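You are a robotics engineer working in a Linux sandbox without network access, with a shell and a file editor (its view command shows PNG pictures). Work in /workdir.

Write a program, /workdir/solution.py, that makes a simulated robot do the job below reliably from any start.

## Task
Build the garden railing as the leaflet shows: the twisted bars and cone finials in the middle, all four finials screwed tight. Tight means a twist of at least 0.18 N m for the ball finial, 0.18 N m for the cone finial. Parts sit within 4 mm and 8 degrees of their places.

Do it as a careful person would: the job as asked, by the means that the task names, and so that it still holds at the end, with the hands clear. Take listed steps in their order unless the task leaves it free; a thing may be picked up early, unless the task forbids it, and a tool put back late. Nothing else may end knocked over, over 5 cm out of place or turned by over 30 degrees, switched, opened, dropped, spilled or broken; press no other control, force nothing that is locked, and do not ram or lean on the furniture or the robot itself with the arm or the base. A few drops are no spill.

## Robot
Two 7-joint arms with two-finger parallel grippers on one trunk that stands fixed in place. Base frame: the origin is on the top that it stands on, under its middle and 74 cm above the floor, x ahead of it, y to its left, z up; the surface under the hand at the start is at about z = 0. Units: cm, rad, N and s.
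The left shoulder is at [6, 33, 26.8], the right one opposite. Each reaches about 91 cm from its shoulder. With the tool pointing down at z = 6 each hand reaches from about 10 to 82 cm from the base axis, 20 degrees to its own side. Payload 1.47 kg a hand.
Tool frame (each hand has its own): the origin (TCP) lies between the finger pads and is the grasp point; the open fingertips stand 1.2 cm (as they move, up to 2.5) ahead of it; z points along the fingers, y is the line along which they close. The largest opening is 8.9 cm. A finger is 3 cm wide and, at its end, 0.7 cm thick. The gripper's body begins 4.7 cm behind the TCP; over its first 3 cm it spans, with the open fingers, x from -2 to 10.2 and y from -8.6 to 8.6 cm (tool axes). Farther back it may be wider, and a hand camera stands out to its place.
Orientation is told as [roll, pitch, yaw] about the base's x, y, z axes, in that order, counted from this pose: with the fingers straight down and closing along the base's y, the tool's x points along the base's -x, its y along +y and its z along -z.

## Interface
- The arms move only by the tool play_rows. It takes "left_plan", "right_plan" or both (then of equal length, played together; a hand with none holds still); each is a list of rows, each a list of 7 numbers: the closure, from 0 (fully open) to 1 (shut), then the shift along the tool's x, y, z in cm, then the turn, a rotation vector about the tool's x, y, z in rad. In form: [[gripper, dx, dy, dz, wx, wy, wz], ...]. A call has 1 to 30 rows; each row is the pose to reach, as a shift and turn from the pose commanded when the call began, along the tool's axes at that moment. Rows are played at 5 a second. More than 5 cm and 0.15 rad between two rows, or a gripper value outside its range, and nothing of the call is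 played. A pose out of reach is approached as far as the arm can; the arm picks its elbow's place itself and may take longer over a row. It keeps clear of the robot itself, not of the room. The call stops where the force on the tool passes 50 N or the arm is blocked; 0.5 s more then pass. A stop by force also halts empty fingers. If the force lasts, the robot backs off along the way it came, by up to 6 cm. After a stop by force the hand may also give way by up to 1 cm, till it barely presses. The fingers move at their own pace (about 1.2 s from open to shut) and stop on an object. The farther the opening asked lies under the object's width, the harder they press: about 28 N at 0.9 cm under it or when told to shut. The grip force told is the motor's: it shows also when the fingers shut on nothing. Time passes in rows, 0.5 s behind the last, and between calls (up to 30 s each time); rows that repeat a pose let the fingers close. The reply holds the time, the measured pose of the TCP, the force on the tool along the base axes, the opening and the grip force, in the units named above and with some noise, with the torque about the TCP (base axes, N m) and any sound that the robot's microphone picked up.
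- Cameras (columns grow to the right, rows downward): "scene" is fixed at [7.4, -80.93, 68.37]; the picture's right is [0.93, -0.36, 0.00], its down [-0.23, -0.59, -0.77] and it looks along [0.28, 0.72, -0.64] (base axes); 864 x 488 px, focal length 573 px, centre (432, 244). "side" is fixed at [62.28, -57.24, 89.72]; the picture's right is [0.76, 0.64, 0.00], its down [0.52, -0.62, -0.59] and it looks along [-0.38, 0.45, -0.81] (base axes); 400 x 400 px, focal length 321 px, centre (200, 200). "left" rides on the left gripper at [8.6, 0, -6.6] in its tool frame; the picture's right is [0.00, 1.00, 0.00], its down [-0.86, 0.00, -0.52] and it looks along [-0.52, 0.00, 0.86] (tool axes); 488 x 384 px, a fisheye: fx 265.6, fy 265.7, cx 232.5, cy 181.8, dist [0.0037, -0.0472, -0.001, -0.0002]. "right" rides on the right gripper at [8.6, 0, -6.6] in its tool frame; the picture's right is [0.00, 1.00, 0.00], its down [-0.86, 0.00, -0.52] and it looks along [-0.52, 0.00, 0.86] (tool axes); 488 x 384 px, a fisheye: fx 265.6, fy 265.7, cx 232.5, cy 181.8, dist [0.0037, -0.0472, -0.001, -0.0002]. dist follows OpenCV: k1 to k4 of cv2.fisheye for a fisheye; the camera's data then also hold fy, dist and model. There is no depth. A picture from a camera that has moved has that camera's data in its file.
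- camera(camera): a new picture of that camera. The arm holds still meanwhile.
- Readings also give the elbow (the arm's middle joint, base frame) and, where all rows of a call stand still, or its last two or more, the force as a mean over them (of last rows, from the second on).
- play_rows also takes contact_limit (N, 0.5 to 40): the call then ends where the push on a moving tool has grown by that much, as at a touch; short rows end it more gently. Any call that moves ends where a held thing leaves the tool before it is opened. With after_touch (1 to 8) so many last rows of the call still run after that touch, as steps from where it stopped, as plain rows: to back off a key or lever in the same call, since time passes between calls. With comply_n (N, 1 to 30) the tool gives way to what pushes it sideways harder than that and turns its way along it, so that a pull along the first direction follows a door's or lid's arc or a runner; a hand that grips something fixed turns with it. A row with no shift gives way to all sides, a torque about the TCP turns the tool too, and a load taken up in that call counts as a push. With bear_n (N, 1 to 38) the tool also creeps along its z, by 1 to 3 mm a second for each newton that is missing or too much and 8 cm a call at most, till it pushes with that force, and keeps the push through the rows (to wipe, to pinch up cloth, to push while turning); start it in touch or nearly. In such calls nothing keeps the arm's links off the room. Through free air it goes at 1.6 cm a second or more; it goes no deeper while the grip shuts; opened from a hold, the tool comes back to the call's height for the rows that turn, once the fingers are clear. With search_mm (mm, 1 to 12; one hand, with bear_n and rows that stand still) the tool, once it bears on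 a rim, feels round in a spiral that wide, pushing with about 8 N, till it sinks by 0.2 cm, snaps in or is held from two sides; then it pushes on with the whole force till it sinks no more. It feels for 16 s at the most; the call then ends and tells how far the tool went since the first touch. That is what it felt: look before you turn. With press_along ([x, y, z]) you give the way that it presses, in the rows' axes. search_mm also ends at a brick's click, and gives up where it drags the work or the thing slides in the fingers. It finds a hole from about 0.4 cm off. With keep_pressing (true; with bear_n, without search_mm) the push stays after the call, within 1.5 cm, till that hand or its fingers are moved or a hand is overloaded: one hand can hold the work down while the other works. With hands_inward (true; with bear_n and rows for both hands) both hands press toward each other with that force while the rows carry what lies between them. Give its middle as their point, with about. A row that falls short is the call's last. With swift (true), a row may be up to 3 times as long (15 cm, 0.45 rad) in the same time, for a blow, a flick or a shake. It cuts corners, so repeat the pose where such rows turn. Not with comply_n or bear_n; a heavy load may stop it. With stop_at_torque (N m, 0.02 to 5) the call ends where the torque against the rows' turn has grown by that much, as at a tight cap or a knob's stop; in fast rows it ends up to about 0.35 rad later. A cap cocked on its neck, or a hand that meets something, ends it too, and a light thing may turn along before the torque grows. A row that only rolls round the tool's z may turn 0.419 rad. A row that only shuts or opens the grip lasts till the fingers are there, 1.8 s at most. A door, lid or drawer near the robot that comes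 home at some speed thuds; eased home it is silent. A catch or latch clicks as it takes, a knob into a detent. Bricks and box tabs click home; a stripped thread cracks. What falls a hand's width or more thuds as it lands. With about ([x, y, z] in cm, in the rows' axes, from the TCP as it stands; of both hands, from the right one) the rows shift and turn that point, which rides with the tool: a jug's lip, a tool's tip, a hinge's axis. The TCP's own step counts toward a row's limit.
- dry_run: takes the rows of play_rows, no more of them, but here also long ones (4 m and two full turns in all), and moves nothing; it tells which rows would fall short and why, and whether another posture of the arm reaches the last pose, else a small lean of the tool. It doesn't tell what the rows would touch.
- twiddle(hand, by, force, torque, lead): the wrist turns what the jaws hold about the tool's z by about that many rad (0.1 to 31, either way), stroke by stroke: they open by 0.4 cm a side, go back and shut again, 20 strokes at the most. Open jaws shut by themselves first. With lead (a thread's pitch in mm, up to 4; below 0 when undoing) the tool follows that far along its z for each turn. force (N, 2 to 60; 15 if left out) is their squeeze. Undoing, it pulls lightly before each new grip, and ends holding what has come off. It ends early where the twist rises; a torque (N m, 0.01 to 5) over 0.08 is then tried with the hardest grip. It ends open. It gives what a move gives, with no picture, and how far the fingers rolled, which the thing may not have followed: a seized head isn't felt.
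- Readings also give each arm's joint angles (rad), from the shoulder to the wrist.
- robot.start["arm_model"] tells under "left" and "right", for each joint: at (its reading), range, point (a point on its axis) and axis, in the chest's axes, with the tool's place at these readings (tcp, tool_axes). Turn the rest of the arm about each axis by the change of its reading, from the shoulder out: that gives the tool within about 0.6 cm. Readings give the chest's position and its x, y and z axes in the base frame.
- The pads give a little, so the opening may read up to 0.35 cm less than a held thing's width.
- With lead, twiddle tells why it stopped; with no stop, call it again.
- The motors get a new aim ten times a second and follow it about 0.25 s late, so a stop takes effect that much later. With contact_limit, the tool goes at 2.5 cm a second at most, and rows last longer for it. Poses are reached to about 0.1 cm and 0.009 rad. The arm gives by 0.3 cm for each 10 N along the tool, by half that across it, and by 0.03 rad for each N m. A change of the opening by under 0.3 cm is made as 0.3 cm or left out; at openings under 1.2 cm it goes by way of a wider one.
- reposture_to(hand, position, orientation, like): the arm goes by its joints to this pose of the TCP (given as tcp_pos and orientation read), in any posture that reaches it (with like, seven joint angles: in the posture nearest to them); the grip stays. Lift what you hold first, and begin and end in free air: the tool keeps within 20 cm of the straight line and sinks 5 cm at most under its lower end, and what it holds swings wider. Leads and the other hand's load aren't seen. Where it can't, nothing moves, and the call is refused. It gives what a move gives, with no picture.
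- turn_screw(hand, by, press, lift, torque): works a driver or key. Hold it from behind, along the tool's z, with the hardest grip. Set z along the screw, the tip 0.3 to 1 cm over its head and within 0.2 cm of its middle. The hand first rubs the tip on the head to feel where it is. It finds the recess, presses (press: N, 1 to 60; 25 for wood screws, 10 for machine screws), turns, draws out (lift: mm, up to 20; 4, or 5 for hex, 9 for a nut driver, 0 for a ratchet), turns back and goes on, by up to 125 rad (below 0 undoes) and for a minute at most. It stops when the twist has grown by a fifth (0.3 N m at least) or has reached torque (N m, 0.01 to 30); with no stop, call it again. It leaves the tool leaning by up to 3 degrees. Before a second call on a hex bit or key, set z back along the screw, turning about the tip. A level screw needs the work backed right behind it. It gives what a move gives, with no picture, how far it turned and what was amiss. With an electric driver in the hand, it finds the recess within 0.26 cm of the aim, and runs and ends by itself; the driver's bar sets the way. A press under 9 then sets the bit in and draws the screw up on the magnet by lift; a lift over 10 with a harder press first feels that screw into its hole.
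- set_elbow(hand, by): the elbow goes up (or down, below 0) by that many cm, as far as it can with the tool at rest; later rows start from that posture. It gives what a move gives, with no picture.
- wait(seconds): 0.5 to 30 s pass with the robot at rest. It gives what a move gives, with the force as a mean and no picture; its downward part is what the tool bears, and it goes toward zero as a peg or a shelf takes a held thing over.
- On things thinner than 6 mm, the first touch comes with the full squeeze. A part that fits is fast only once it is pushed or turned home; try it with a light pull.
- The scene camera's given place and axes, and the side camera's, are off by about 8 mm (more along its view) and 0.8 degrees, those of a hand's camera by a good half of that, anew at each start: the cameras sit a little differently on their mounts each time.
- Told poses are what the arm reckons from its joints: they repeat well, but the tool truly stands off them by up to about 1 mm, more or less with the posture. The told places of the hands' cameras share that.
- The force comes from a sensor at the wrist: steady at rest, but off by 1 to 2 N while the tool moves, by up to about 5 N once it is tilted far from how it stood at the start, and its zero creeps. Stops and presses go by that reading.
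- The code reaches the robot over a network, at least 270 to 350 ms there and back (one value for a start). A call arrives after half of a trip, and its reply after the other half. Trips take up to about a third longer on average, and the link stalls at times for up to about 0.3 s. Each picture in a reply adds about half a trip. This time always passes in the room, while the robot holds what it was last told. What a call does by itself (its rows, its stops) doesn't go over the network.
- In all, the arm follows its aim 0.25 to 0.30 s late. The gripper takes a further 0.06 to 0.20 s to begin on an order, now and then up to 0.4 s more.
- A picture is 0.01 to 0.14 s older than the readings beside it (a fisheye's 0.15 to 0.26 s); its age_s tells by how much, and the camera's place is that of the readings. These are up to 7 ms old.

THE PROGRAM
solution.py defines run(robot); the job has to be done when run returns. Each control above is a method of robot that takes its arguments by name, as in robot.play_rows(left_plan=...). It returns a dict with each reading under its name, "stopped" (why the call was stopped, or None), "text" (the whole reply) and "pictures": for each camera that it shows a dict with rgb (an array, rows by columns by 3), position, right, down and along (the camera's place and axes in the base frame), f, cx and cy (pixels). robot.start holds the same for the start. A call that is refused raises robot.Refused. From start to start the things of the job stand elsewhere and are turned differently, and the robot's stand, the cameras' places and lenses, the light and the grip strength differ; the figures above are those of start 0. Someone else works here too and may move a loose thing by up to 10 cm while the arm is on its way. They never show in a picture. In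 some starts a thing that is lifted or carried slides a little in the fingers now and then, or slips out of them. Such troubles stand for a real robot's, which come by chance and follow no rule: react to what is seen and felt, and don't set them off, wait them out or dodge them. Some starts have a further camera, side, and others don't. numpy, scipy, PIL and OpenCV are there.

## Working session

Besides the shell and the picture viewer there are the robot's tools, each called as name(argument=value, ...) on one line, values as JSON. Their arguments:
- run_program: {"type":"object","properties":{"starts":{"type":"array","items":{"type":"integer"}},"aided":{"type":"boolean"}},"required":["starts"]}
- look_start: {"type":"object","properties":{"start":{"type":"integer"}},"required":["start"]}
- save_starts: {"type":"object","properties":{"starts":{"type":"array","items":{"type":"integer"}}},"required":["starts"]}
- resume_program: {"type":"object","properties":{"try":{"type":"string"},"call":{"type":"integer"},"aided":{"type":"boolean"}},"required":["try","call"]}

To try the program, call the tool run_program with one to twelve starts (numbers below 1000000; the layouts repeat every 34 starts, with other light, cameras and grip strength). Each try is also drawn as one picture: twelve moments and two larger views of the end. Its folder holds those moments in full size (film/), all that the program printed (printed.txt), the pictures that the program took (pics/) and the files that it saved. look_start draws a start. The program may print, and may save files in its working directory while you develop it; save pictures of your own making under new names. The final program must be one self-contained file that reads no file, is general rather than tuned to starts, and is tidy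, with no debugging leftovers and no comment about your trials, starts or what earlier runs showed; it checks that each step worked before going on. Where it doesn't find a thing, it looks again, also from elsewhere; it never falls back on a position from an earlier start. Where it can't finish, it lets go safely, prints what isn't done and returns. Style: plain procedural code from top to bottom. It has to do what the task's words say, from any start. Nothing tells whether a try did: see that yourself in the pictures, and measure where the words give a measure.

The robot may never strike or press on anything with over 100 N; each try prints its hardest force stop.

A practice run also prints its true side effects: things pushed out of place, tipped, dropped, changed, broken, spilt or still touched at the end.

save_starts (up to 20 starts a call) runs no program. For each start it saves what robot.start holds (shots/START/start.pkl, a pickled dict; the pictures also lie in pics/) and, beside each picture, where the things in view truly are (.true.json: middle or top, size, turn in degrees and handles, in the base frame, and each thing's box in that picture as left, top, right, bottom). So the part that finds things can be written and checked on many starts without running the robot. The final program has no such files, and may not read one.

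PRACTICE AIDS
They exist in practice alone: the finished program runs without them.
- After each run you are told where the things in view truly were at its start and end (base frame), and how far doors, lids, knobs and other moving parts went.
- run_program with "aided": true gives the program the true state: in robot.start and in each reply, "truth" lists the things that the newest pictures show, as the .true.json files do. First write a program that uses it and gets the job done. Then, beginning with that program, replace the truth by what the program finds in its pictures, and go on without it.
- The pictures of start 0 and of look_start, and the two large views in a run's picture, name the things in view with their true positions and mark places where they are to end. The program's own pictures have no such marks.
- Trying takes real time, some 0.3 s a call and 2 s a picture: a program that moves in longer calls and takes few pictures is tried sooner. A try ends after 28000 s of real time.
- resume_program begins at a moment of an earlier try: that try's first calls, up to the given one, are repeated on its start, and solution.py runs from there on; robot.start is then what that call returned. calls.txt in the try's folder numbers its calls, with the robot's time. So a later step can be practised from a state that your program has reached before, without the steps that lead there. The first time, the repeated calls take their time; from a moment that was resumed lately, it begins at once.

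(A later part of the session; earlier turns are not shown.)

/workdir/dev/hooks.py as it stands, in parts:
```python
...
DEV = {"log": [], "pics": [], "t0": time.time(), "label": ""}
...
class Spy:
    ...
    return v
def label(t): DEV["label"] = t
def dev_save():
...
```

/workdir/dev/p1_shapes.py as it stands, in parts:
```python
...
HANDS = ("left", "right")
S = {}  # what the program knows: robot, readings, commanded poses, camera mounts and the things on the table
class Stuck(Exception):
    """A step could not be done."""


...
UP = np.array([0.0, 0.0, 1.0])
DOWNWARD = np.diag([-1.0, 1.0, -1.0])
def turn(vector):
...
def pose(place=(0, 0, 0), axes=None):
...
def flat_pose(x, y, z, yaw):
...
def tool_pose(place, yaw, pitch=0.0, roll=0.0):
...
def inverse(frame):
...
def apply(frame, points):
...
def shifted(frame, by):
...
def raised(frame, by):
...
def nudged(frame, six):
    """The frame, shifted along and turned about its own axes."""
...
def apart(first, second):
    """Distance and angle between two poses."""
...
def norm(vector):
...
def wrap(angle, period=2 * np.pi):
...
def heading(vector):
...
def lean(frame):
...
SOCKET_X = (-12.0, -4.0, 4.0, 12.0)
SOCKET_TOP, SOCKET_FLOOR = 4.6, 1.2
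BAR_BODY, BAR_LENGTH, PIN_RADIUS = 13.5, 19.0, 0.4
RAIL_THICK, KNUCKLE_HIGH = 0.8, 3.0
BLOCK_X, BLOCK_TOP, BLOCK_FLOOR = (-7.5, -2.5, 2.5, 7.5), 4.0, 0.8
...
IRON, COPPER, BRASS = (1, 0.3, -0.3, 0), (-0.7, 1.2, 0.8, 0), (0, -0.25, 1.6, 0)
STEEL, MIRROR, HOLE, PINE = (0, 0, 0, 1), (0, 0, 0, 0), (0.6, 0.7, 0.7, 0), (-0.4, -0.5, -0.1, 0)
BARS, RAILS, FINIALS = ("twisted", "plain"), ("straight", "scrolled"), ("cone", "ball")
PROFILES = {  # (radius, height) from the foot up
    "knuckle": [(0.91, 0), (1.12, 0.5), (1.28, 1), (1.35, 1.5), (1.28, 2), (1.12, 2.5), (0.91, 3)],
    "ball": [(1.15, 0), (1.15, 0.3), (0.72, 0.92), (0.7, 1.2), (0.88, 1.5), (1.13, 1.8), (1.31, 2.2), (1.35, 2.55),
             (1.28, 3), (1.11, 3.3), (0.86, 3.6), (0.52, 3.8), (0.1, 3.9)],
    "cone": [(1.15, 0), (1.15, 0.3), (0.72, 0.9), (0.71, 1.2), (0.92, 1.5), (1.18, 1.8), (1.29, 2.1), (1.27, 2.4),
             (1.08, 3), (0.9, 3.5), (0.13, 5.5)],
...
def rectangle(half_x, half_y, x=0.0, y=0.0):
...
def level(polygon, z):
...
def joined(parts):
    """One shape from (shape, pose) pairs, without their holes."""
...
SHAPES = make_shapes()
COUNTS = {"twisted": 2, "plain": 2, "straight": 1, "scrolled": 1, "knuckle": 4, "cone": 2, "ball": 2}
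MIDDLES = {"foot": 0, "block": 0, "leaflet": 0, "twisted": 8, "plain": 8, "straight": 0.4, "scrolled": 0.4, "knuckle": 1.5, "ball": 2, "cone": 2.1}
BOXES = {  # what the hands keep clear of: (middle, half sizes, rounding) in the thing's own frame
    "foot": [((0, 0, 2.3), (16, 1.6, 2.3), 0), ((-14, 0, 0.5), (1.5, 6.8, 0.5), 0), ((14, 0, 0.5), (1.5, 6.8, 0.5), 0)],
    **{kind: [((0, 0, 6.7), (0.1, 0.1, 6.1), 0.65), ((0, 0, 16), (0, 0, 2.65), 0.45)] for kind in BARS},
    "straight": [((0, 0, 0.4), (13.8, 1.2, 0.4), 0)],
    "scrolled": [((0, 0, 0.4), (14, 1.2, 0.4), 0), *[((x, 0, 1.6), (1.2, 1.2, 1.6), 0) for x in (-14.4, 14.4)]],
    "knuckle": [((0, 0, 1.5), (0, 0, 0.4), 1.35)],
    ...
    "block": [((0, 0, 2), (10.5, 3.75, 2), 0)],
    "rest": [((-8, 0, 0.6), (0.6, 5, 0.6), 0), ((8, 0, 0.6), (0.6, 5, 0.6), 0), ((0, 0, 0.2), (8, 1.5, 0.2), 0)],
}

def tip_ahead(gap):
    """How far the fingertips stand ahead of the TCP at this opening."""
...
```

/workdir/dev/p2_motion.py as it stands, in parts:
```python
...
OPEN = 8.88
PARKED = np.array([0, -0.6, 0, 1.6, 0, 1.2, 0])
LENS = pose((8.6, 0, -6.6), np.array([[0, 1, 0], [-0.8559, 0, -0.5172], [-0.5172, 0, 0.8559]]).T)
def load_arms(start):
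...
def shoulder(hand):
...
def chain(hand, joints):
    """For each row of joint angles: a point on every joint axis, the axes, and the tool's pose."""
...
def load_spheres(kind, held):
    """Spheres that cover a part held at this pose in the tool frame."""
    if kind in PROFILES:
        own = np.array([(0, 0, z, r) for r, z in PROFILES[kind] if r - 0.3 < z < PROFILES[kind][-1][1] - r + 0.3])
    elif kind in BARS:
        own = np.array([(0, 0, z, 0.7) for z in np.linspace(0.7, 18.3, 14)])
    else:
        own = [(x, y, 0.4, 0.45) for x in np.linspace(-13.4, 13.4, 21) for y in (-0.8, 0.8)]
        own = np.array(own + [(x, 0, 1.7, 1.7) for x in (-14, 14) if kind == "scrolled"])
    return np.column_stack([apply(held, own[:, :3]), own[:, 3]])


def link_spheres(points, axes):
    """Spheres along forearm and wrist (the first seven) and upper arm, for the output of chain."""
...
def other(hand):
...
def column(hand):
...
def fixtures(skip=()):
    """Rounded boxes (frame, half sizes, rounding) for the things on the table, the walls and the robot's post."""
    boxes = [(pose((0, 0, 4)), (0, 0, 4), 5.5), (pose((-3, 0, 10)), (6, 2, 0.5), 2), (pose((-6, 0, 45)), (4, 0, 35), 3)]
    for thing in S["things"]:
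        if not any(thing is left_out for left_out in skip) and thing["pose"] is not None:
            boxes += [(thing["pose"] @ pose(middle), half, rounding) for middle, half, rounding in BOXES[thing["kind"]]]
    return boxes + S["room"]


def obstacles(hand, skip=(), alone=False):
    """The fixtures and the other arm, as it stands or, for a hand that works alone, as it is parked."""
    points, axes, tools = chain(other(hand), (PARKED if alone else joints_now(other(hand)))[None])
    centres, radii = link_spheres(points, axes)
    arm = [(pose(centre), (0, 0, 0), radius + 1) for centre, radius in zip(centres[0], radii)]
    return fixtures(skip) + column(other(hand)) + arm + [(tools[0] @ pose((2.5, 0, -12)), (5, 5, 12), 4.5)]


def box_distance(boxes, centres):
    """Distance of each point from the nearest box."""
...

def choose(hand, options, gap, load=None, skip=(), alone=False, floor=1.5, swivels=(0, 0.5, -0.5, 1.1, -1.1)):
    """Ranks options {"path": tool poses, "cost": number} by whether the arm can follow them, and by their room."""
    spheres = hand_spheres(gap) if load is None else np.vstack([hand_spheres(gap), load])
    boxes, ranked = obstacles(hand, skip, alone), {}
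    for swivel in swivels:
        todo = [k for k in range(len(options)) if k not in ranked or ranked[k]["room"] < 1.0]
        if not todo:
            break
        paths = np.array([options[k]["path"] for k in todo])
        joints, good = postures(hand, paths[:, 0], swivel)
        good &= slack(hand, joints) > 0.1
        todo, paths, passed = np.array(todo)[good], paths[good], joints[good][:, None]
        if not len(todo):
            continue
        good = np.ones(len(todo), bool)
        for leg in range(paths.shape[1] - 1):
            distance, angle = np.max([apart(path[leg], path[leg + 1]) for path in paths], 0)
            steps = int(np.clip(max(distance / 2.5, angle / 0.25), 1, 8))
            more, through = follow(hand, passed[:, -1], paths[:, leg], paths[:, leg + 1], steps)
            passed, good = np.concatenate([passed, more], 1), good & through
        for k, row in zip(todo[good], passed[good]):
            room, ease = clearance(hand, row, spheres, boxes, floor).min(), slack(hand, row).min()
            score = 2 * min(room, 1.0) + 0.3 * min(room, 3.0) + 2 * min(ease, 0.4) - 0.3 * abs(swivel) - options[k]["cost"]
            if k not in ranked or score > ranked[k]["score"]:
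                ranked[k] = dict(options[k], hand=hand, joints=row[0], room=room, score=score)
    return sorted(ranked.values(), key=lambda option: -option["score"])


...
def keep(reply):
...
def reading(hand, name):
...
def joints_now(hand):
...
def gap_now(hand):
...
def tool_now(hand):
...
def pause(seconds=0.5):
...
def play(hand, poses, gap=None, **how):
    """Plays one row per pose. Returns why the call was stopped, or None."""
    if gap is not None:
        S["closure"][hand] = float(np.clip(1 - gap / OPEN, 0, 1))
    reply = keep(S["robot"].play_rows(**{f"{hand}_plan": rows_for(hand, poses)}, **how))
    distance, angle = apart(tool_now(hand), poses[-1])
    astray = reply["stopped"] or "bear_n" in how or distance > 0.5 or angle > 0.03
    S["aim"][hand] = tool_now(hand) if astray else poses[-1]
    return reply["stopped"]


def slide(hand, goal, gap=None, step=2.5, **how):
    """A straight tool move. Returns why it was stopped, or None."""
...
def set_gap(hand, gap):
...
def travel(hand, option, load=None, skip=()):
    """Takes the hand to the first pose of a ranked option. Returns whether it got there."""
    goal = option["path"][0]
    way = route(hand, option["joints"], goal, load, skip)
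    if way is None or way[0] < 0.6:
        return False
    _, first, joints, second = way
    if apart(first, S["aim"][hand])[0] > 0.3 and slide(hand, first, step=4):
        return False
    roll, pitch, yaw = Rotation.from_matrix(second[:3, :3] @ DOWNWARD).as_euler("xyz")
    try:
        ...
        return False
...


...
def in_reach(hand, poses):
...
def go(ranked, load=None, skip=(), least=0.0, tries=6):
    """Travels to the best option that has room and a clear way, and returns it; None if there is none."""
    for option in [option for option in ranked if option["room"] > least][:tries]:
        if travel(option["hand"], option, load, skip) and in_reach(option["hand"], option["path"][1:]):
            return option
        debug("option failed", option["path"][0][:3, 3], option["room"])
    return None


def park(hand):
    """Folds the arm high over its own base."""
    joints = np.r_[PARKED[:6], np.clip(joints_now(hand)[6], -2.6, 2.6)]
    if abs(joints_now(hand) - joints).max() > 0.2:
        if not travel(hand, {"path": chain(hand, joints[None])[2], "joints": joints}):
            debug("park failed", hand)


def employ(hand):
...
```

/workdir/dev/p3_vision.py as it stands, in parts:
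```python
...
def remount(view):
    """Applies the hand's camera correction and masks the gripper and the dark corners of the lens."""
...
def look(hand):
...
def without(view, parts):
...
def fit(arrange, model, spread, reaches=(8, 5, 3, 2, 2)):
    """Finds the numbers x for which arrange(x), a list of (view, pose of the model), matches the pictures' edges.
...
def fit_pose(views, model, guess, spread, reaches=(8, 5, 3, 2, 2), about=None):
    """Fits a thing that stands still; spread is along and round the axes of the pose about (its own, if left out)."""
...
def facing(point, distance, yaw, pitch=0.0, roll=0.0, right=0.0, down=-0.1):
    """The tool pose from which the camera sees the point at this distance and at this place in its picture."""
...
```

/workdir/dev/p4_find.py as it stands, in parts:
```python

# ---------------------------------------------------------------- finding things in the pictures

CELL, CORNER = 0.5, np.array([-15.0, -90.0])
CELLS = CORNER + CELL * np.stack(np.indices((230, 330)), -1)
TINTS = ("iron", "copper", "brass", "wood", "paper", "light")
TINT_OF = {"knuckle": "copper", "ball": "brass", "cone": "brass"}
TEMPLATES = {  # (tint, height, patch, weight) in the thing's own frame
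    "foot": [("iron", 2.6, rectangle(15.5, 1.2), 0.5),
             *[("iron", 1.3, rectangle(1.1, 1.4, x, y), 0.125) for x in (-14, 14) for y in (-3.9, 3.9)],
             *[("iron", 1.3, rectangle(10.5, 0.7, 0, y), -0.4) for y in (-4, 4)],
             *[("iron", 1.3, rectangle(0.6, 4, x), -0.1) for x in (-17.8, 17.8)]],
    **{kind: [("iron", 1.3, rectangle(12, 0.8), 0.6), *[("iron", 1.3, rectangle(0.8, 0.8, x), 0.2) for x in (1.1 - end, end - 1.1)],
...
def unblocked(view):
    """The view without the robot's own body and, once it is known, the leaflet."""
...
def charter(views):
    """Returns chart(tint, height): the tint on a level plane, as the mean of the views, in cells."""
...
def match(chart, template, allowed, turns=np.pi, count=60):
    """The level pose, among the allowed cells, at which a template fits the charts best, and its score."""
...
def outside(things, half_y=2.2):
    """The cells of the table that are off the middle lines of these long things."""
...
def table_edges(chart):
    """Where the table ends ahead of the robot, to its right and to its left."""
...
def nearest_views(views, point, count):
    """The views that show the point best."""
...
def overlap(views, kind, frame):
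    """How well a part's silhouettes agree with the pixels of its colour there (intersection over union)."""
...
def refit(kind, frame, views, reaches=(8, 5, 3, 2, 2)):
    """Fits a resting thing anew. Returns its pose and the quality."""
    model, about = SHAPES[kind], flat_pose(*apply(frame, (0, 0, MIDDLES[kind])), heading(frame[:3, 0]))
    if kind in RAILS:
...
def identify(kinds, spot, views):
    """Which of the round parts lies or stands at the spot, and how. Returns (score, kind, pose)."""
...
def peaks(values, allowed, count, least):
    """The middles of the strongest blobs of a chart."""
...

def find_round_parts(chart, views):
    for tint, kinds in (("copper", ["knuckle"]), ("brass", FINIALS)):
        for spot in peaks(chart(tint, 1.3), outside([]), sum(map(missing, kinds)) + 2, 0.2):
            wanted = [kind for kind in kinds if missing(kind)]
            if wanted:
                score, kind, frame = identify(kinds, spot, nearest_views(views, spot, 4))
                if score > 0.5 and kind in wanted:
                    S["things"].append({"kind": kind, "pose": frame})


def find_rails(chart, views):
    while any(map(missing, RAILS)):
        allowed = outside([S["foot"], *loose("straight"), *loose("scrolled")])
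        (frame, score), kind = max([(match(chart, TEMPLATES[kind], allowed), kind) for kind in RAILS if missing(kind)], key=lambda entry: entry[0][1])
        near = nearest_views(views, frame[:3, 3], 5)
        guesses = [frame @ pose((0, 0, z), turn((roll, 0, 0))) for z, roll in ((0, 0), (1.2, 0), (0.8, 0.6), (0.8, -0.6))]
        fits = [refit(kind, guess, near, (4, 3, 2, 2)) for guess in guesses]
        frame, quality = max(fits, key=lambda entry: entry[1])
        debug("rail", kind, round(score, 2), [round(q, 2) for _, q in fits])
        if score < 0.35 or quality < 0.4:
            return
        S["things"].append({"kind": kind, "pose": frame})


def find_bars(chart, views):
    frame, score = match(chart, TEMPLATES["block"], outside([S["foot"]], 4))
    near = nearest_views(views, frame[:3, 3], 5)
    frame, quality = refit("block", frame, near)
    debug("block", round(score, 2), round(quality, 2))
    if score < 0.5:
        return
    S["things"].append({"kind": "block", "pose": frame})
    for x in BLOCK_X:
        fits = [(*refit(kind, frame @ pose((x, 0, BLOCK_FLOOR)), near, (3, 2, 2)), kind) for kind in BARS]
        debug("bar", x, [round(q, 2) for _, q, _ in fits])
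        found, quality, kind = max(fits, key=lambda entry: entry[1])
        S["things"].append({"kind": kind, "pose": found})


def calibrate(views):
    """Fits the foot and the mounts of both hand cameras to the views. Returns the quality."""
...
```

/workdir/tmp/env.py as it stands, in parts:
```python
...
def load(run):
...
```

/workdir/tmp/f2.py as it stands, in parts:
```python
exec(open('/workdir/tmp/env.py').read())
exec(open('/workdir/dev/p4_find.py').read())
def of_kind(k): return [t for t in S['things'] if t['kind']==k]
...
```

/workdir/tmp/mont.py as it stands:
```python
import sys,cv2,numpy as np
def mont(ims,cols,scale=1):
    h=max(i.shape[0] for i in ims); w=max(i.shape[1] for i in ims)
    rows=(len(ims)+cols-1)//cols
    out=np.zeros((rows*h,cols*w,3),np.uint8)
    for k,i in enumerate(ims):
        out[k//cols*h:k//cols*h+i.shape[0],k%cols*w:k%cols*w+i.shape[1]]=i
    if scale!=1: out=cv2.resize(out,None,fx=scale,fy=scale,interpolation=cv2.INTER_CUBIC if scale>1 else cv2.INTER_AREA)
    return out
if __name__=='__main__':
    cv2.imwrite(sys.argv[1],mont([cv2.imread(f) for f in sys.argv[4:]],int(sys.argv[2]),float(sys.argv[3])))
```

```bash
cd /workdir && grep -E "\] T |held cone|grip" runs/010_start0/printed.txt | tail -21 | cut -c1-110; python3 - <<'E'
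import pickle
d=pickle.load(open('/workdir/runs/010_start0/data.pkl','rb'))
print([(i,p['label'][:5]) for i,p in enumerate(d['pics'])][92:])
E
python3 tmp/crop.py 010_start0 96,97,98,99,100,106,110,111,112,113,114,118 130,110,340,320 6 1.5 0.7
```

```text
[894 #455] T [31.9, 1.9, 22.1] [19.3, 24.8] 64.0 0
[935 #456] tw [31.83, 1.52, 23.48] [-0.014, 0.024, 1.754] F [-0.1, 0.0, 0.3] T [0.0, -0.01, 0.02] gap 3.84 0.0
[935 #457] T [31.9, 1.0, 22.1] [19.3, 24.8] -115.0 0
[976 #458] tw [31.82, 1.57, 23.73] [-0.01, 0.036, 1.772] F [-0.2, -0.1, 0.2] T [0.01, -0.03, 0.01] gap 3.89 0.
[976 #459] T [31.9, 1.3, 22.1] [19.3, 24.8] 66.0 0
[1017 #460] tw [31.73, 1.41, 24.02] [-0.016, 0.037, 1.786] F [0.1, -0.4, 0.2] T [0.04, 0.01, 0.02] gap 3.89 0.
[1017 #461] T [31.8, 1.0, 22.1] [19.3, 24.8] -114.0 0
[1038 #475] grip [42.06, 55.92, 3.73] [0.0, 0.0, -0.524] F [-0.2, -0.3, 0.6] T [0.03, -0.06, 0.02] gap 2.68 27
[1052 #485] held cone [-0.233  0.007  0.244 -0.001 -0.018  0.   ] 0.84
[1059 #490] in 0.03 [24.19, 1.03, 23.77] [0.0, 0.019, 1.646] F [0.4, -0.1, -1.1] T [0.05, -0.01, 0.01] gap 2.6
[1059 #491] T [20.0, 25.5] 4.0 0
[1100 #492] tw [24.28, 1.02, 23.64] [0.002, 0.03, 1.672] F [0.0, 0.0, 0.1] T [-0.02, -0.01, 0.01] gap 3.96 0.1
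[1100 #493] T [24.2, 0.9, 22.6] [19.9, 25.4] -174.0 0
[1141 #494] tw [24.3, 1.03, 23.4] [0.007, 0.032, 1.689] F [-0.1, 0.1, 0.1] T [-0.04, -0.03, 0.03] gap 3.96 0.0
[1141 #495] T [24.2, 0.9, 22.4] [19.7, 25.2] 8.0 0
[1182 #496] tw [24.22, 1.19, 23.26] [0.016, 0.035, 1.712] F [-0.3, -0.1, 0.2] T [0.0, -0.06, 0.02] gap 3.96 0.
[1182 #497] T [24.2, 0.9, 22.2] [19.5, 25.0] -170.0 0
[1224 #498] tw [24.28, 1.22, 23.1] [0.039, 0.033, 1.737] F [-0.4, 0.0, 0.3] T [-0.01, -0.07, 0.03] gap 4.04 0.
[1224 #499] T [24.2, 0.9, 22.0] [19.3, 24.8] 14.0 0
[1239 #500] tw [24.15, 1.25, 23.1] [0.047, 0.019, 2.105] F [-0.3, 0.2, 0.0] T [-0.05, -0.06, 0.03] gap 4.04 0.
[1239 #501] T [24.2, 0.9, 22.0] [19.3, 24.8] -13.0 0
[(92, 'stand'), (93, 'stand'), (94, 'stand'), (95, 'take '), (96, 'take '), (97, 'put c'), (98, 'put c'), (99, 'put c'), (100, 'screw'), (101, 'screw'), (102, 'screw'), (103, 'screw'), (104, 'screw'), (105, 'screw'), (106, 'screw'), (107, 'screw'), (108, 'screw'), (109, 'take '), (110, 'take '), (111, 'put c'), (112, 'put c'), (113, 'put c'), (114, 'screw'), (115, 'screw'), (116, 'screw'), (117, 'screw'), (118, 'screw'), (119, 'screw'), (120, 'screw'), (121, 'screw')]
```

View /workdir/tmp/a.png

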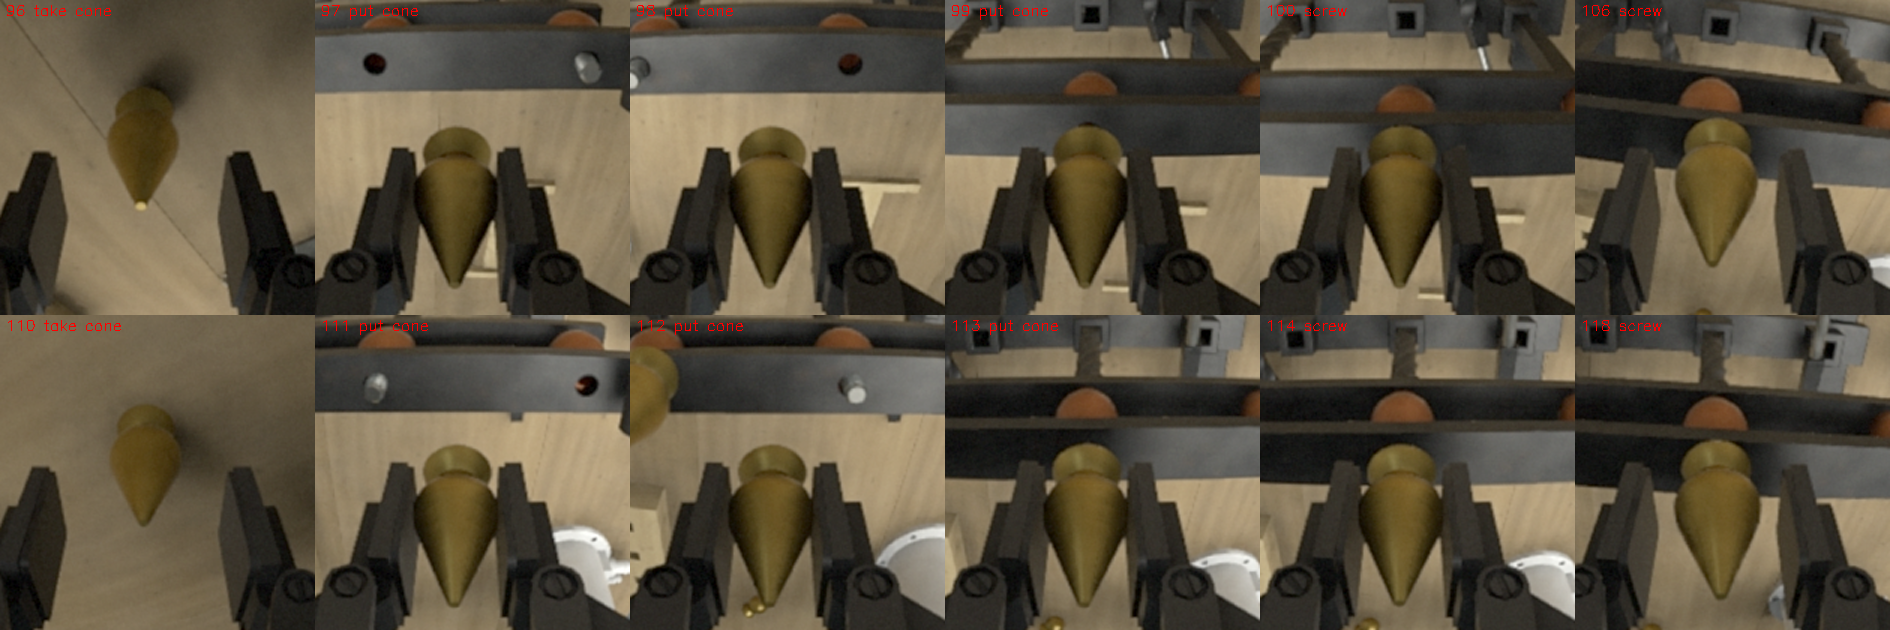

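```bash
cd /workdir && python3 - <<'E'
import re
def edit(p,pairs):
    s=open(p).read()
    for a,b in pairs:
        assert a in s,(p,a); s=s.replace(a,b)
    open(p,'w').write(s)
edit('/workdir/dev/p1_shapes.py',[
('''    """A step could not be done."""
''','''    """A step cannot be done."""


class Astray(Exception):
    """A thing is not where it was thought to be, or a move did not go as planned."""
'''),
('''STEEL, MIRROR, HOLE, PINE = (0, 0, 0, 1), (0, 0, 0, 0), (0.6, 0.7, 0.7, 0), (-0.4, -0.5, -0.1, 0)''','''STEEL, MIRROR, HOLE = (0, 0, 0, 1), (0, 0, 0, 0), (0.6, 0.7, 0.7, 0)'''),
('''BOXES = {  # what the hands keep clear of: (middle, half sizes, rounding) in the thing's own frame
''','''BOXES = {  # what the hands keep clear of: (middle, half sizes, rounding, and any roll) in the thing's own frame
'''),
('''    "rest": [((-8, 0, 0.6), (0.6, 5, 0.6), 0), ((8, 0, 0.6), (0.6, 5, 0.6), 0), ((0, 0, 0.2), (8, 1.5, 0.2), 0)],
''','''    "leaflet": [((0, 1.4, 12.2), (21, 16.2, 2), 0.7, 0.958), ((0, 5, 8), (21, 4.5, 8), 0.7)],
'''),
])
edit('/workdir/dev/p2_motion.py',[
('''            boxes += [(thing["pose"] @ pose(middle), half, rounding) for middle, half, rounding in BOXES[thing["kind"]]]''',
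'''            boxes += [(thing["pose"] @ pose(middle, turn((sum(roll), 0, 0))), half, rounding)
                      for middle, half, rounding, *roll in BOXES[thing["kind"]]]'''),
('''    arm = [(pose(centre), (0, 0, 0), radius + 1) for centre, radius in zip(centres[0], radii)]
    return fixtures(skip) + column(other(hand)) + arm + [(tools[0] @ pose((2.5, 0, -12)), (5, 5, 12), 4.5)]''',
'''    arm = [(pose(centre), (0, 0, 0), radius) for centre, radius in zip(centres[0], radii)] + column(other(hand))
    arm = [(frame, half, rounding + (4.5 if alone or S["parked"][other(hand)] else 1)) for frame, half, rounding in arm]
    return fixtures(skip) + arm + [(tools[0] @ pose((2.5, 0, -12)), (5, 5, 12), 4.5)]'''),
('''        own = np.array([(0, 0, z, 0.7) for z in np.linspace(0.7, 18.3, 14)])''','''        own = np.array([(0, 0, z, 0.7) for z in np.linspace(0.7 - SLIP, 18.3, 16)])'''),
('''PARKED = np''','''SLIP = 3.3  # how far a bar may have slid down in the fingers
PARKED = np'''),
('''    boxes, ranked = obstacles(hand, skip, alone), {}
''','''    boxes, ranked = obstacles(hand, skip, alone), {}
    options = [dict(option, cost=option["cost"] + 4 * failures(hand, option)) for option in options]
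'''),
('''def choose(hand''','''def failures(hand, option):
    """How often this hand has failed at the last pose of the option."""
    gaps = [apart(tool, option["path"][-1]) for failed_hand, tool in S["failed"] if failed_hand == hand]
    return sum(distance < 2 and angle < 0.3 for distance, angle in gaps)


def blame(option):
    S["failed"].append((option["hand"], option["path"][-1]))


def choose(hand'''),
('''    distance, angle = apart(tool_now(hand), poses[-1])
    astray = reply["stopped"] or "bear_n" in how or distance > 0.5 or angle > 0.03
    S["aim"][hand] = tool_now(hand) if astray else poses[-1]
    return reply["stopped"]''','''    distance, angle = apart(tool_now(hand), poses[-1])
    short = "bear_n" not in how and (distance > 0.6 or angle > 0.05)
    S["aim"][hand] = tool_now(hand) if reply["stopped"] or short or "bear_n" in how else poses[-1]
    debug_move(hand, reply, short)
    return reply["stopped"] or ("fell short" if short else None)'''),
('''    _, first, joints, second = way
''','''    _, first, joints, second = way
    S["parked"][hand] = False
'''),
('''        if travel(option["hand"], option, load, skip) and in_reach(option["hand"], option["path"][1:]):
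            return option
''','''        arrived = travel(option["hand"], option, load, skip)
        if load is not None and gap_now(option["hand"]) < 0.4:
            raise Astray("the part has left the fingers")
        if arrived and in_reach(option["hand"], option["path"][1:]):
            return option
        blame(option)
'''),
('''    if abs(joints_now(hand) - joints).max() > 0.2:
        if not travel(hand, {"path": chain(hand, joints[None])[2], "joints": joints}):
            debug("park failed", hand)
''','''    if not S["parked"][hand]:
        S["parked"][hand] = travel(hand, {"path": chain(hand, joints[None])[2], "joints": joints})
        debug("parked", hand, S["parked"][hand])
'''),
])
s=open('/workdir/dev/p4_find.py').read()
s=s[:s.index('def find_round_parts')]
s=s.replace('''

# ---------------------------------------------------------------- finding things in the pictures
''','''

# ---------------------------------------------------------------- the things on the table

def foot():
    return S["foot"]["pose"]


def of_kind(*kinds):
    return [thing for thing in S["things"] if thing["kind"] in kinds]


def built():
    return [thing for thing in S["things"] if "seat" in thing]


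def loose(*kinds):
    return [thing for thing in of_kind(*kinds) if "seat" not in thing]


def besides(*things):
    return [thing for thing in S["things"] if not any(thing is left_out for left_out in things)]


def missing(kind):
    return COUNTS[kind] - len(of_kind(kind))


def lying(frame):
    return lean(frame) > 0.9


def middle_of(kind, frame):
    return apply(frame, (0, 0, MIDDLES[kind]))


def drawn(things):
    return [(SHAPES[thing["kind"]], thing["pose"]) for thing in things if thing["kind"] != "block" and thing["pose"] is not None]


def railing_shape():
    return joined([(SHAPES["foot"], np.eye(4))] + [(SHAPES[thing["kind"]], thing["seat"]) for thing in built()])


def move_foot(frame):
    S["foot"]["pose"] = frame
    for thing in built():
        thing["pose"] = frame @ thing["seat"]


# ---------------------------------------------------------------- finding things in the pictures
''')
s=s.replace("model, about = SHAPES[kind], flat_pose(*apply(frame, (0, 0, MIDDLES[kind])), heading(frame[:3, 0]))",
"model, about = SHAPES[kind], flat_pose(*middle_of(kind, frame), heading(frame[:3, 0]))")
s+='''def find_round_parts(chart, views):
    for tint, kinds in (("copper", ["knuckle"]), ("brass", FINIALS)):
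        for spot in peaks(chart(tint, 1.3), outside([]), sum(map(missing, kinds)) + 2, 0.2):
            if any(map(missing, kinds)):
                score, kind, frame = identify(kinds, spot, nearest_views(views, spot, 4))
                if score > 0.5 and missing(kind):
                    S["things"].append({"kind": kind, "pose": frame})


def find_rails(chart, views):
    while any(map(missing, RAILS)):
        allowed = outside([S["foot"], *loose(*RAILS)])
        frame, score, kind = max([(*match(chart, TEMPLATES[kind], allowed), kind) for kind in RAILS if missing(kind)],
                                 key=lambda entry: entry[1])
        near = nearest_views(views, frame[:3, 3], 5)
        guesses = [frame @ pose((0, 0, z), turn((roll, 0, 0))) for z, roll in ((0, 0), (1.2, 0), (0.8, 0.6), (0.8, -0.6))]
        fits = [refit(kind, guess, near, (4, 3, 2, 2)) for guess in guesses]
        frame, quality = max(fits, key=lambda entry: entry[1])
        debug("rail", kind, round(score, 2), [round(q, 2) for _, q in fits], frame[:3, 3], round(lean(frame), 2))
        if score < 0.35 or quality < 0.4:
            return
        S["things"].append({"kind": kind, "pose": frame})


def find_block(chart, views):
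    frame, score = match(chart, TEMPLATES["block"], outside([S["foot"]], 4))
    frame, quality = refit("block", frame, nearest_views(views, frame[:3, 3], 5))
    debug("block", round(score, 2), round(quality, 2))
    if score > 0.6:
        S["things"].append({"kind": "block", "pose": frame})


def find_bars(views):
    """Finds which holes of the block hold a bar, and which of the bars are twisted."""
    for block in of_kind("block"):
        near, holes = nearest_views(views, block["pose"][:3, 3], 4), []
        for x in BLOCK_X:
            fits = {kind: refit(kind, block["pose"] @ pose((x, 0, BLOCK_FLOOR)), near, (6, 4, 3, 2, 2)) for kind in BARS}
            holes.append((fits["twisted"][1] - fits["plain"][1], fits))
            debug("bar", x, [round(q, 2) for _, q in fits.values()])
        for twist, fits in sorted(holes, key=lambda hole: -abs(hole[0])):
            for kind in sorted(BARS, key=lambda kind: -fits[kind][1]):
                if missing(kind) and fits[kind][1] > 0.5:
                    S["things"].append({"kind": kind, "pose": fits[kind][0]})
                    break


def calibrate(views):
    """Fits the foot and the mounts of both hand cameras to the views. Returns the quality."""
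    clear, start = [without(view, drawn(besides(S["foot"]))) for view in views], foot()

    def arrange(x):
        mounts = {hand: S["mount"][hand] + change for hand, change in zip(HANDS, x[3:].reshape(2, 6))}
        frame = nudged(start, (x[0], x[1], 0, 0, 0, x[2]))
        return [(dict(view, eye=nudged(view["told"], mounts[view["hand"]])), frame) for view in clear]

    x, quality = fit(arrange, SHAPES["foot"], [1, 1, 0.1] + ([0.4] * 3 + [0.01] * 3) * 2, (10, 7, 5, 3, 2, 2))
    debug("calibrate", len(views), x, round(quality, 2))
    if quality < 0.75:
        raise Astray("the foot rail is not in the same place in all pictures")
    move_foot(arrange(x)[0][1])
    for hand, change in zip(HANDS, x[3:].reshape(2, 6)):
        S["mount"][hand] = S["mount"][hand] + change
    for view in views:
        remount(view)


def fit_railing(views, start, reaches=(8, 5, 3, 2, 2)):
    """Fits the foot with all that is built on it, and keeps the result if it is good. Returns whether it is."""
    views = [without(view, drawn(besides(S["foot"], *built()))) for view in views]
    frame, quality = fit_pose(views, railing_shape(), start, (0.5, 0.5, 0, 0, 0, 0.03), reaches)
    debug("railing", (inverse(foot()) @ frame)[:2, 3], round(quality, 2))
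    if quality > 0.4:
        move_foot(frame)
    return quality > 0.4


def find_railing(views):
    """Finds the railing near its last place, or else anywhere in the views. Returns whether it is found."""
    if not fit_railing(views, foot()):
        frame, _ = match(charter([unblocked(view) for view in views]), TEMPLATES["foot"], outside([]))
        return fit_railing(views, frame @ flat_pose(0, 0, 0, np.pi * (frame[:3, 0] @ foot()[:3, 0] < 0)))
    return True


# ---------------------------------------------------------------- looking round

OVERVIEW = [(26, 6, 0.0), (50, 18, 0.6), (34, 22, 1.57), (46, 10, 3.14)]  # x, y and yaw of the left hand
UNSEEN = (pose((70, 0, 0)), (49, 200, 27), 0)  # where things may stand as long as none is known


def fence(far, right, left):
    """Walls ahead of the robot and at its sides."""
    return [(pose((far + 50, 0, 50)), (50, 300, 100), 0), (pose((0, max(left, 47) + 50, 50)), (300, 50, 100), 0),
            (pose((0, min(right, -47) - 50, 50)), (300, 50, 100), 0)]


def view_from(hand, tools):
    """A list with the picture from the best of these (tool pose, cost) pairs, or an empty one."""
    employ(hand)
    ranked = choose(hand, [{"path": [tool], "cost": cost} for tool, cost in tools], gap_now(hand), swivels=(0, 0.6, -0.6))
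    return [look(hand)] if go(ranked, least=0.8, tries=4) else []


def view_of(point, distances, yaws, pitches):
    """A list with one picture of the point, by either hand; earlier distances, yaws and pitches are preferred."""
    tools = [(facing(point, distance, yaw, pitch), 0.5 * (a + c) + 0.25 * b)
             for a, distance in enumerate(distances) for b, yaw in enumerate(yaws) for c, pitch in enumerate(pitches)]
    for hand in (S["busy"], other(S["busy"])):
        ranked = choose(hand, [{"path": [tool], "cost": cost} for tool, cost in tools], OPEN, alone=True, swivels=(0,))
        views = any(option["room"] > 1 for option in ranked) and view_from(hand, tools)
        if views:
            return views
    return []


def overview():
    views = []
    label("over")
    for hand in (S["busy"], other(S["busy"])):
        side = 1 if hand == "left" else -1
        for x, y, yaw in OVERVIEW:
            views += view_from(hand, [(tool_pose((x, side * y, 42), side * (yaw + more), 0.1), abs(more)) for more in (0, 0.3, -0.3)])
    if len(views) < 3:
        raise Stuck("the hands cannot get to where the table is seen")
    return views


def foot_views():
    """Close pictures of the foot from many sides, by both hands."""
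    views, middle = [], foot()[:3, 3] + 2 * UP
    label("cal")
    for hand in (S["busy"], other(S["busy"])):
        side, bearing = (1 if hand == "left" else -1), heading(middle - shoulder(hand))
        for yaw, pitch, roll, right in ((0.9, 0.5, 0, 0.35), (0.9, -0.1, 0, -0.3), (2.3, 0.3, 0.35, 0), (3.7, 0.55, 0, -0.3),
                                        (3.7, 0, 0, 0.3), (5.2, 0.3, -0.35, 0)):
            views += view_from(hand, [(facing(middle, distance, bearing + side * (yaw + more), pitch, roll, right), abs(more) + distance / 10)
                                      for more in (0, 0.3, -0.3) for distance in (26, 30, 35, 41)])
    return views


def take_stock(views):
    """Finds all loose things anew."""
    S["things"] = [*of_kind("foot", "leaflet"), *built()]
    views = [without(unblocked(view), drawn(built())) for view in views]
    chart = charter(views)
    if any(map(missing, BARS)) or "block" not in S:
        find_block(chart, views)
    find_bars(views)
    find_rails(chart, views)
    find_round_parts(chart, views)


def block_views():
    """Pictures from both sides of the bars in the block, which show their twist."""
    views = []
    label("block")
    for block in of_kind("block") if loose(*BARS) or any(map(missing, BARS)) else ():
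        for side in (1, -1):
            across = heading(side * block["pose"][:3, 1])
            views += view_of(block["pose"][:3, 3] + 9 * UP, (27, 32, 38), across + np.array([0, 0.4, -0.4, 0.8, -0.8]), (-0.2, 0.1))
    return views


def complete_stock(views, needed):
    """Takes stock; as long as a needed kind is short, looks more closely at one part of the table after another."""
    take_stock(views)
    views = views + block_views()
    take_stock(views)
    far, right, left = S["edges"]
    spots = [np.array([x, y, 0]) for x in np.arange(2, far, 24) for y in np.linspace(right + 10, left - 10, 6)]
    while spots and any(map(missing, needed)):
        seen = charter([unblocked(view) for view in views])("seen", 1.3)
        spots.sort(key=lambda spot: np.median(seen[np.linalg.norm(CELLS - spot[:2], axis=2) < 12]))
        label("more")
        debug("short of", [kind for kind in COUNTS if missing(kind)])
        for spot in spots[:3]:
            views += view_of(spot, (38, 46, 54), np.arange(8) * np.pi / 4, (0.3, -0.1))
        del spots[:3]
        take_stock(views)
    debug("stock", [(thing["kind"], thing["pose"][:3, 3].round(1), round(lean(thing["pose"]), 2)) for thing in besides(*built())])


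def first_survey():
    """Finds the room, the foot and the loose things, and how the hand cameras sit on their mounts."""
    links = np.vstack([link_spheres(*chain(hand, joints_now(hand)[None])[:2])[0][0] for hand in HANDS])
    S.update(things=[], edges=(100, -90, 75))
    S["room"] = [UNSEEN, *fence(max(68, links[:, 0].max() + 16), links[:, 1].min() - 14, links[:, 1].max() + 14)]
    for hand in ("right", "left", "right"):
        park(hand)
    S["room"] = [UNSEEN, *fence(68, 0, 0)]
    views = overview()
    clear = [unblocked(view) for view in views]
    frame, score = match(charter(clear), TEMPLATES["leaflet"], outside([]), 2 * np.pi, 120)
    if score > 0.6:
        S["things"].append({"kind": "leaflet", "pose": frame})
    chart = charter([unblocked(view) for view in views])
    S["edges"] = table_edges(chart)
    S["foot"] = {"kind": "foot", "pose": match(chart, TEMPLATES["foot"], outside([]))[0]}
    S["things"].append(S["foot"])
    calibrate(views)
    take_stock(views)
    S["room"] = fence(*S["edges"])
    views += foot_views()
    calibrate(views)
    complete_stock(views, COUNTS)


def survey(kind):
    """Looks the table over again after something has moved."""
    views = overview()
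    if not find_railing(views):
        raise Astray("the railing is not found")
    complete_stock(views, [] if loose(kind) is None else [kind])
'''
open('/workdir/dev/p4_find.py','w').write(s)
edit('/workdir/dev/p4_find.py',[('''    complete_stock(views, [] if loose(kind) is None else [kind])''','''    complete_stock(views, [kind])'''),
('''    if any(map(missing, BARS)) or "block" not in S:
        find_block(chart, views)
''','''    find_block(chart, views)
''')])
edit('/workdir/dev/hooks.py',[('def label(t)','''def debug_move(hand, r, short):
    if short or (r["stopped"] and "force on the tool changed" not in r["stopped"]) or "sound" in r["text"] or "heard" in r["text"]: say("MOVE", hand)
def say(tag,h):
    r=S['reply']; debug(tag,r[h+'_tcp_pos'],r[h+'_orientation'],'F',r[h+'_contact_force'],'gap',r[h+'_finger_gap'],*[l[:150] for l in r['text'].split('\\n') if not l.startswith(('clock','left_','right_','chest')) and 'force on the tool changed' not in l and 'allow a turn' not in l])
def tr(name, near):
    T=[t for t in DEV.get('truth') or [] if name in t['name']]
    if T:
        t=min(T,key=lambda t:norm(np.array(t['centre'])-near)); debug('   TRUE',t['name'],t['centre'],t['foot_top_z'],t['yaw'],t['tilt'])
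def label(t)''')])
E
cat > dev/p5_steps.py <<'E'


# ---------------------------------------------------------------- planning a carry

STEPS = [("twisted", -4.0), ("twisted", 4.0), ("plain", -12.0), ("plain", 12.0), ("straight", 0.0),
         *[("knuckle", x) for x in SOCKET_X], ("scrolled", 0.0),
         ("cone", -4.0), ("cone", 4.0), ("ball", -12.0), ("ball", 12.0)]
NAMES = {"twisted": "twisted bar", "plain": "plain bar", "straight": "straight rail", "scrolled": "scrolled rail",
         "knuckle": "knuckle", "cone": "cone finial", "ball": "ball finial"}
PIN_TOP, THREAD_START = SOCKET_FLOOR + BAR_LENGTH, 20.0
SEAT_Z = {"twisted": 1.2, "plain": 1.2, "straight": 14.7, "knuckle": 15.5, "scrolled": 18.5, "cone": 19.3, "ball": 19.3}
GRIPS = {  # height of the gripped point on the upright part, its width there, and how far the fingertips go past it
    "twisted": (16.1, 0.8, 2.4), "plain": (16.1, 0.8, 2.4), "straight": (0.4, 2.4, 1.0), "scrolled": (0.4, 2.4, 1.0),
    "knuckle": (1.5, 2.7, 1.2), "ball": (2.55, 2.7, 0.75), "cone": (2.2, 2.58, 1.2)}
SYMMETRY = {"twisted": 4, "plain": 4, "straight": 2, "scrolled": 2, "knuckle": 12, "ball": 12, "cone": 12}
TWIST = 0.26  # N m to which the finials are screwed


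def entry_z(kind):
    return SOCKET_TOP if kind in BARS else PIN_TOP


def hover_z(kind):
    return entry_z(kind) + 1.3 + SLIP * (kind in BARS)


def spins(count):
    return np.arange(count) * 2 * np.pi / count


def grip_on(point, axes, width, bite):
    """The tool pose that has the point between the pads, with the fingertips clear of the table."""
    tool = pose(point, axes) @ pose((0.6 * axes[2, 0], 0, bite - tip_ahead(width)))
    tips = apply(tool, level(rectangle(1.5, width / 2 + 0.7), tip_ahead(width)))
    return raised(tool, max(0.13 - tips[:, 2].min(), 0))


def holds(kind, frame):
    """Ways to hold a part. Each has the tool poses that take it so, and for each the part's pose in the tool frame."""
    height, width, bite = GRIPS[kind]
    ways = []
    if kind in RAILS and lean(frame) > 0.2:
        tools = [grip_on(middle_of(kind, frame), tool_pose((0, 0, 0), heading(frame[:3, 0]) + spin)[:3, :3], width, 1.5) for spin in spins(2)]
        ways = [{"helds": [inverse(tool) @ frame], "tools": [tool], "cost": 0.0} for tool in tools]
        width = 2.4 * abs(frame[2, 2]) + RAIL_THICK * abs(frame[2, 1])
    elif not lying(frame):
        for tilt in (0, 0.2, -0.2) if kind in RAILS else (0, 0.3, -0.3, 0.6, -0.6):
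            deep = bite - 1.2 * abs(tilt) * (kind in BARS)
            turned = [frame @ flat_pose(0, 0, 0, spin) for spin in spins(SYMMETRY[kind])]
            tools = [grip_on(apply(own, (0, 0, height)), own[:3, :3] @ turn((0, tilt, 0)) @ DOWNWARD, width, deep) for own in turned]
            ways.append({"helds": [inverse(tool) @ own for tool, own in zip(tools, turned)], "tools": tools, "cost": 4 * abs(tilt)})
    else:
        tilts = [(0, 1), (0, -1), (0.4, -1), (0.56, -1), (0.5, 1), (0.95, 1), (1.05, 1), (1.15, 1)]
        if kind in BARS:
            height, width, tilts = 9.5, 1.35, [(0.55, 1), (0.8, 1), (1.0, 1)]
        ends = [frame] + [frame @ pose((0, 0, KNUCKLE_HIGH), DOWNWARD)] * (kind == "knuckle")
        for (tilt, camera_side), end in [(tilt, end) for tilt in tilts for end in ends]:
            axes = tool_pose((0, 0, 0), heading(end[:3, 2]), tilt)[:3, :3] * (camera_side, camera_side, 1)
            tool = grip_on(apply(end, (0, 0, height)), axes, width, 1.1)
            own = inverse(tool) @ end
            spin = heading(own[1, :2]) - np.pi / 2
            ways.append({"helds": [own @ flat_pose(0, 0, 0, spin - wrap(spin, np.pi / 2) * (kind in BARS))], "tools": [tool], "cost": 0.0})
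    return [dict(way, kind=kind, height=height, width=width, open=width + 2.6) for way in ways]


def approach(tool):
    """Tool poses from which a thing is looked at and then taken."""
    return [raised(tool @ pose((0, 0, -5)), 3), tool @ pose((0, 0, -3)), tool]


def sightings(tool):
    """Tool poses from which the seat shows on either side of the held part."""
    across = tool[:3, 1]
    back = np.cross(across, UP) * np.sign(np.cross(across, UP) @ (tool[:3, 0] + 0.5 * tool[:3, 2]))
    return [shifted(tool, -2.5 * back + side * 3.0 * across) for side in (1, -1)]


def seatings(kind, held, x):
    """Tool paths that show the seat from both sides, and then bring the held part into it."""
    if kind in FINIALS and held[2, 2] > -0.99 or kind in RAILS and abs(held[1, 2]) > 0.2:
        return []
    options = []
    for spin in spins(SYMMETRY[kind]):
        seat = foot() @ flat_pose(x, 0, THREAD_START if kind in FINIALS else SEAT_Z[kind], spin)
        seated = seat @ inverse(held)
        above = raised(seated, hover_z(kind) - seat[2, 3])
        strokes = [seated @ flat_pose(0, 0, 0, angle) for angle in (0.9, -0.9) if kind in FINIALS]
        options.append({"path": [*sightings(above), above, *strokes, seated], "spin": spin,
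                        "cost": 0.5 * abs(np.cos(spin)) * (kind not in RAILS)})
    return options


def settings(held, places):
    """Tool paths that set a held part down at one of the (pose, cost) places; a steep tool leaves it leaning a little."""
    options = []
    for frame, cost in places:
        tool = frame @ inverse(held)
        extra = max(lean(tool @ pose(axes=DOWNWARD)) - (1.12 if tool[2, 0] > 0 else 0.56), 0)
        if extra < 0.14:
            hinge = np.cross(tool[:3, 2], -UP)
            tip = pose(frame[:3, 3] + UP * 1.15 * np.sin(extra), turn(hinge / max(norm(hinge), 1e-9) * extra))
            tool = tip @ shifted(tool, -frame[:3, 3])
            options.append({"path": [raised(tool, 4), tool @ pose((0, 0, -4)), tool], "cost": cost + 5 * extra, "frame": frame})
    return options


def plan_carry(thing, places, deliveries):
    """Hands and holds with which the thing can be taken at one of the (pose, cost) places, and delivered; best first."""
    plans = []
    by_hold = zip(*[holds(thing["kind"], frame) for frame, _ in places])
    for same in sorted(by_hold, key=lambda same: same[0]["cost"]):
        hold = same[0]
        if any(plan["sure"] and plan["cost"] < hold["cost"] for plan in plans):
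            break
        paths = deliveries(hold["helds"][0])
        grips = [{"path": approach(tool), "held": held, "cost": cost, "frame": frame}
                 for each, (frame, cost) in zip(same, places) for tool, held in zip(each["tools"], each["helds"])]
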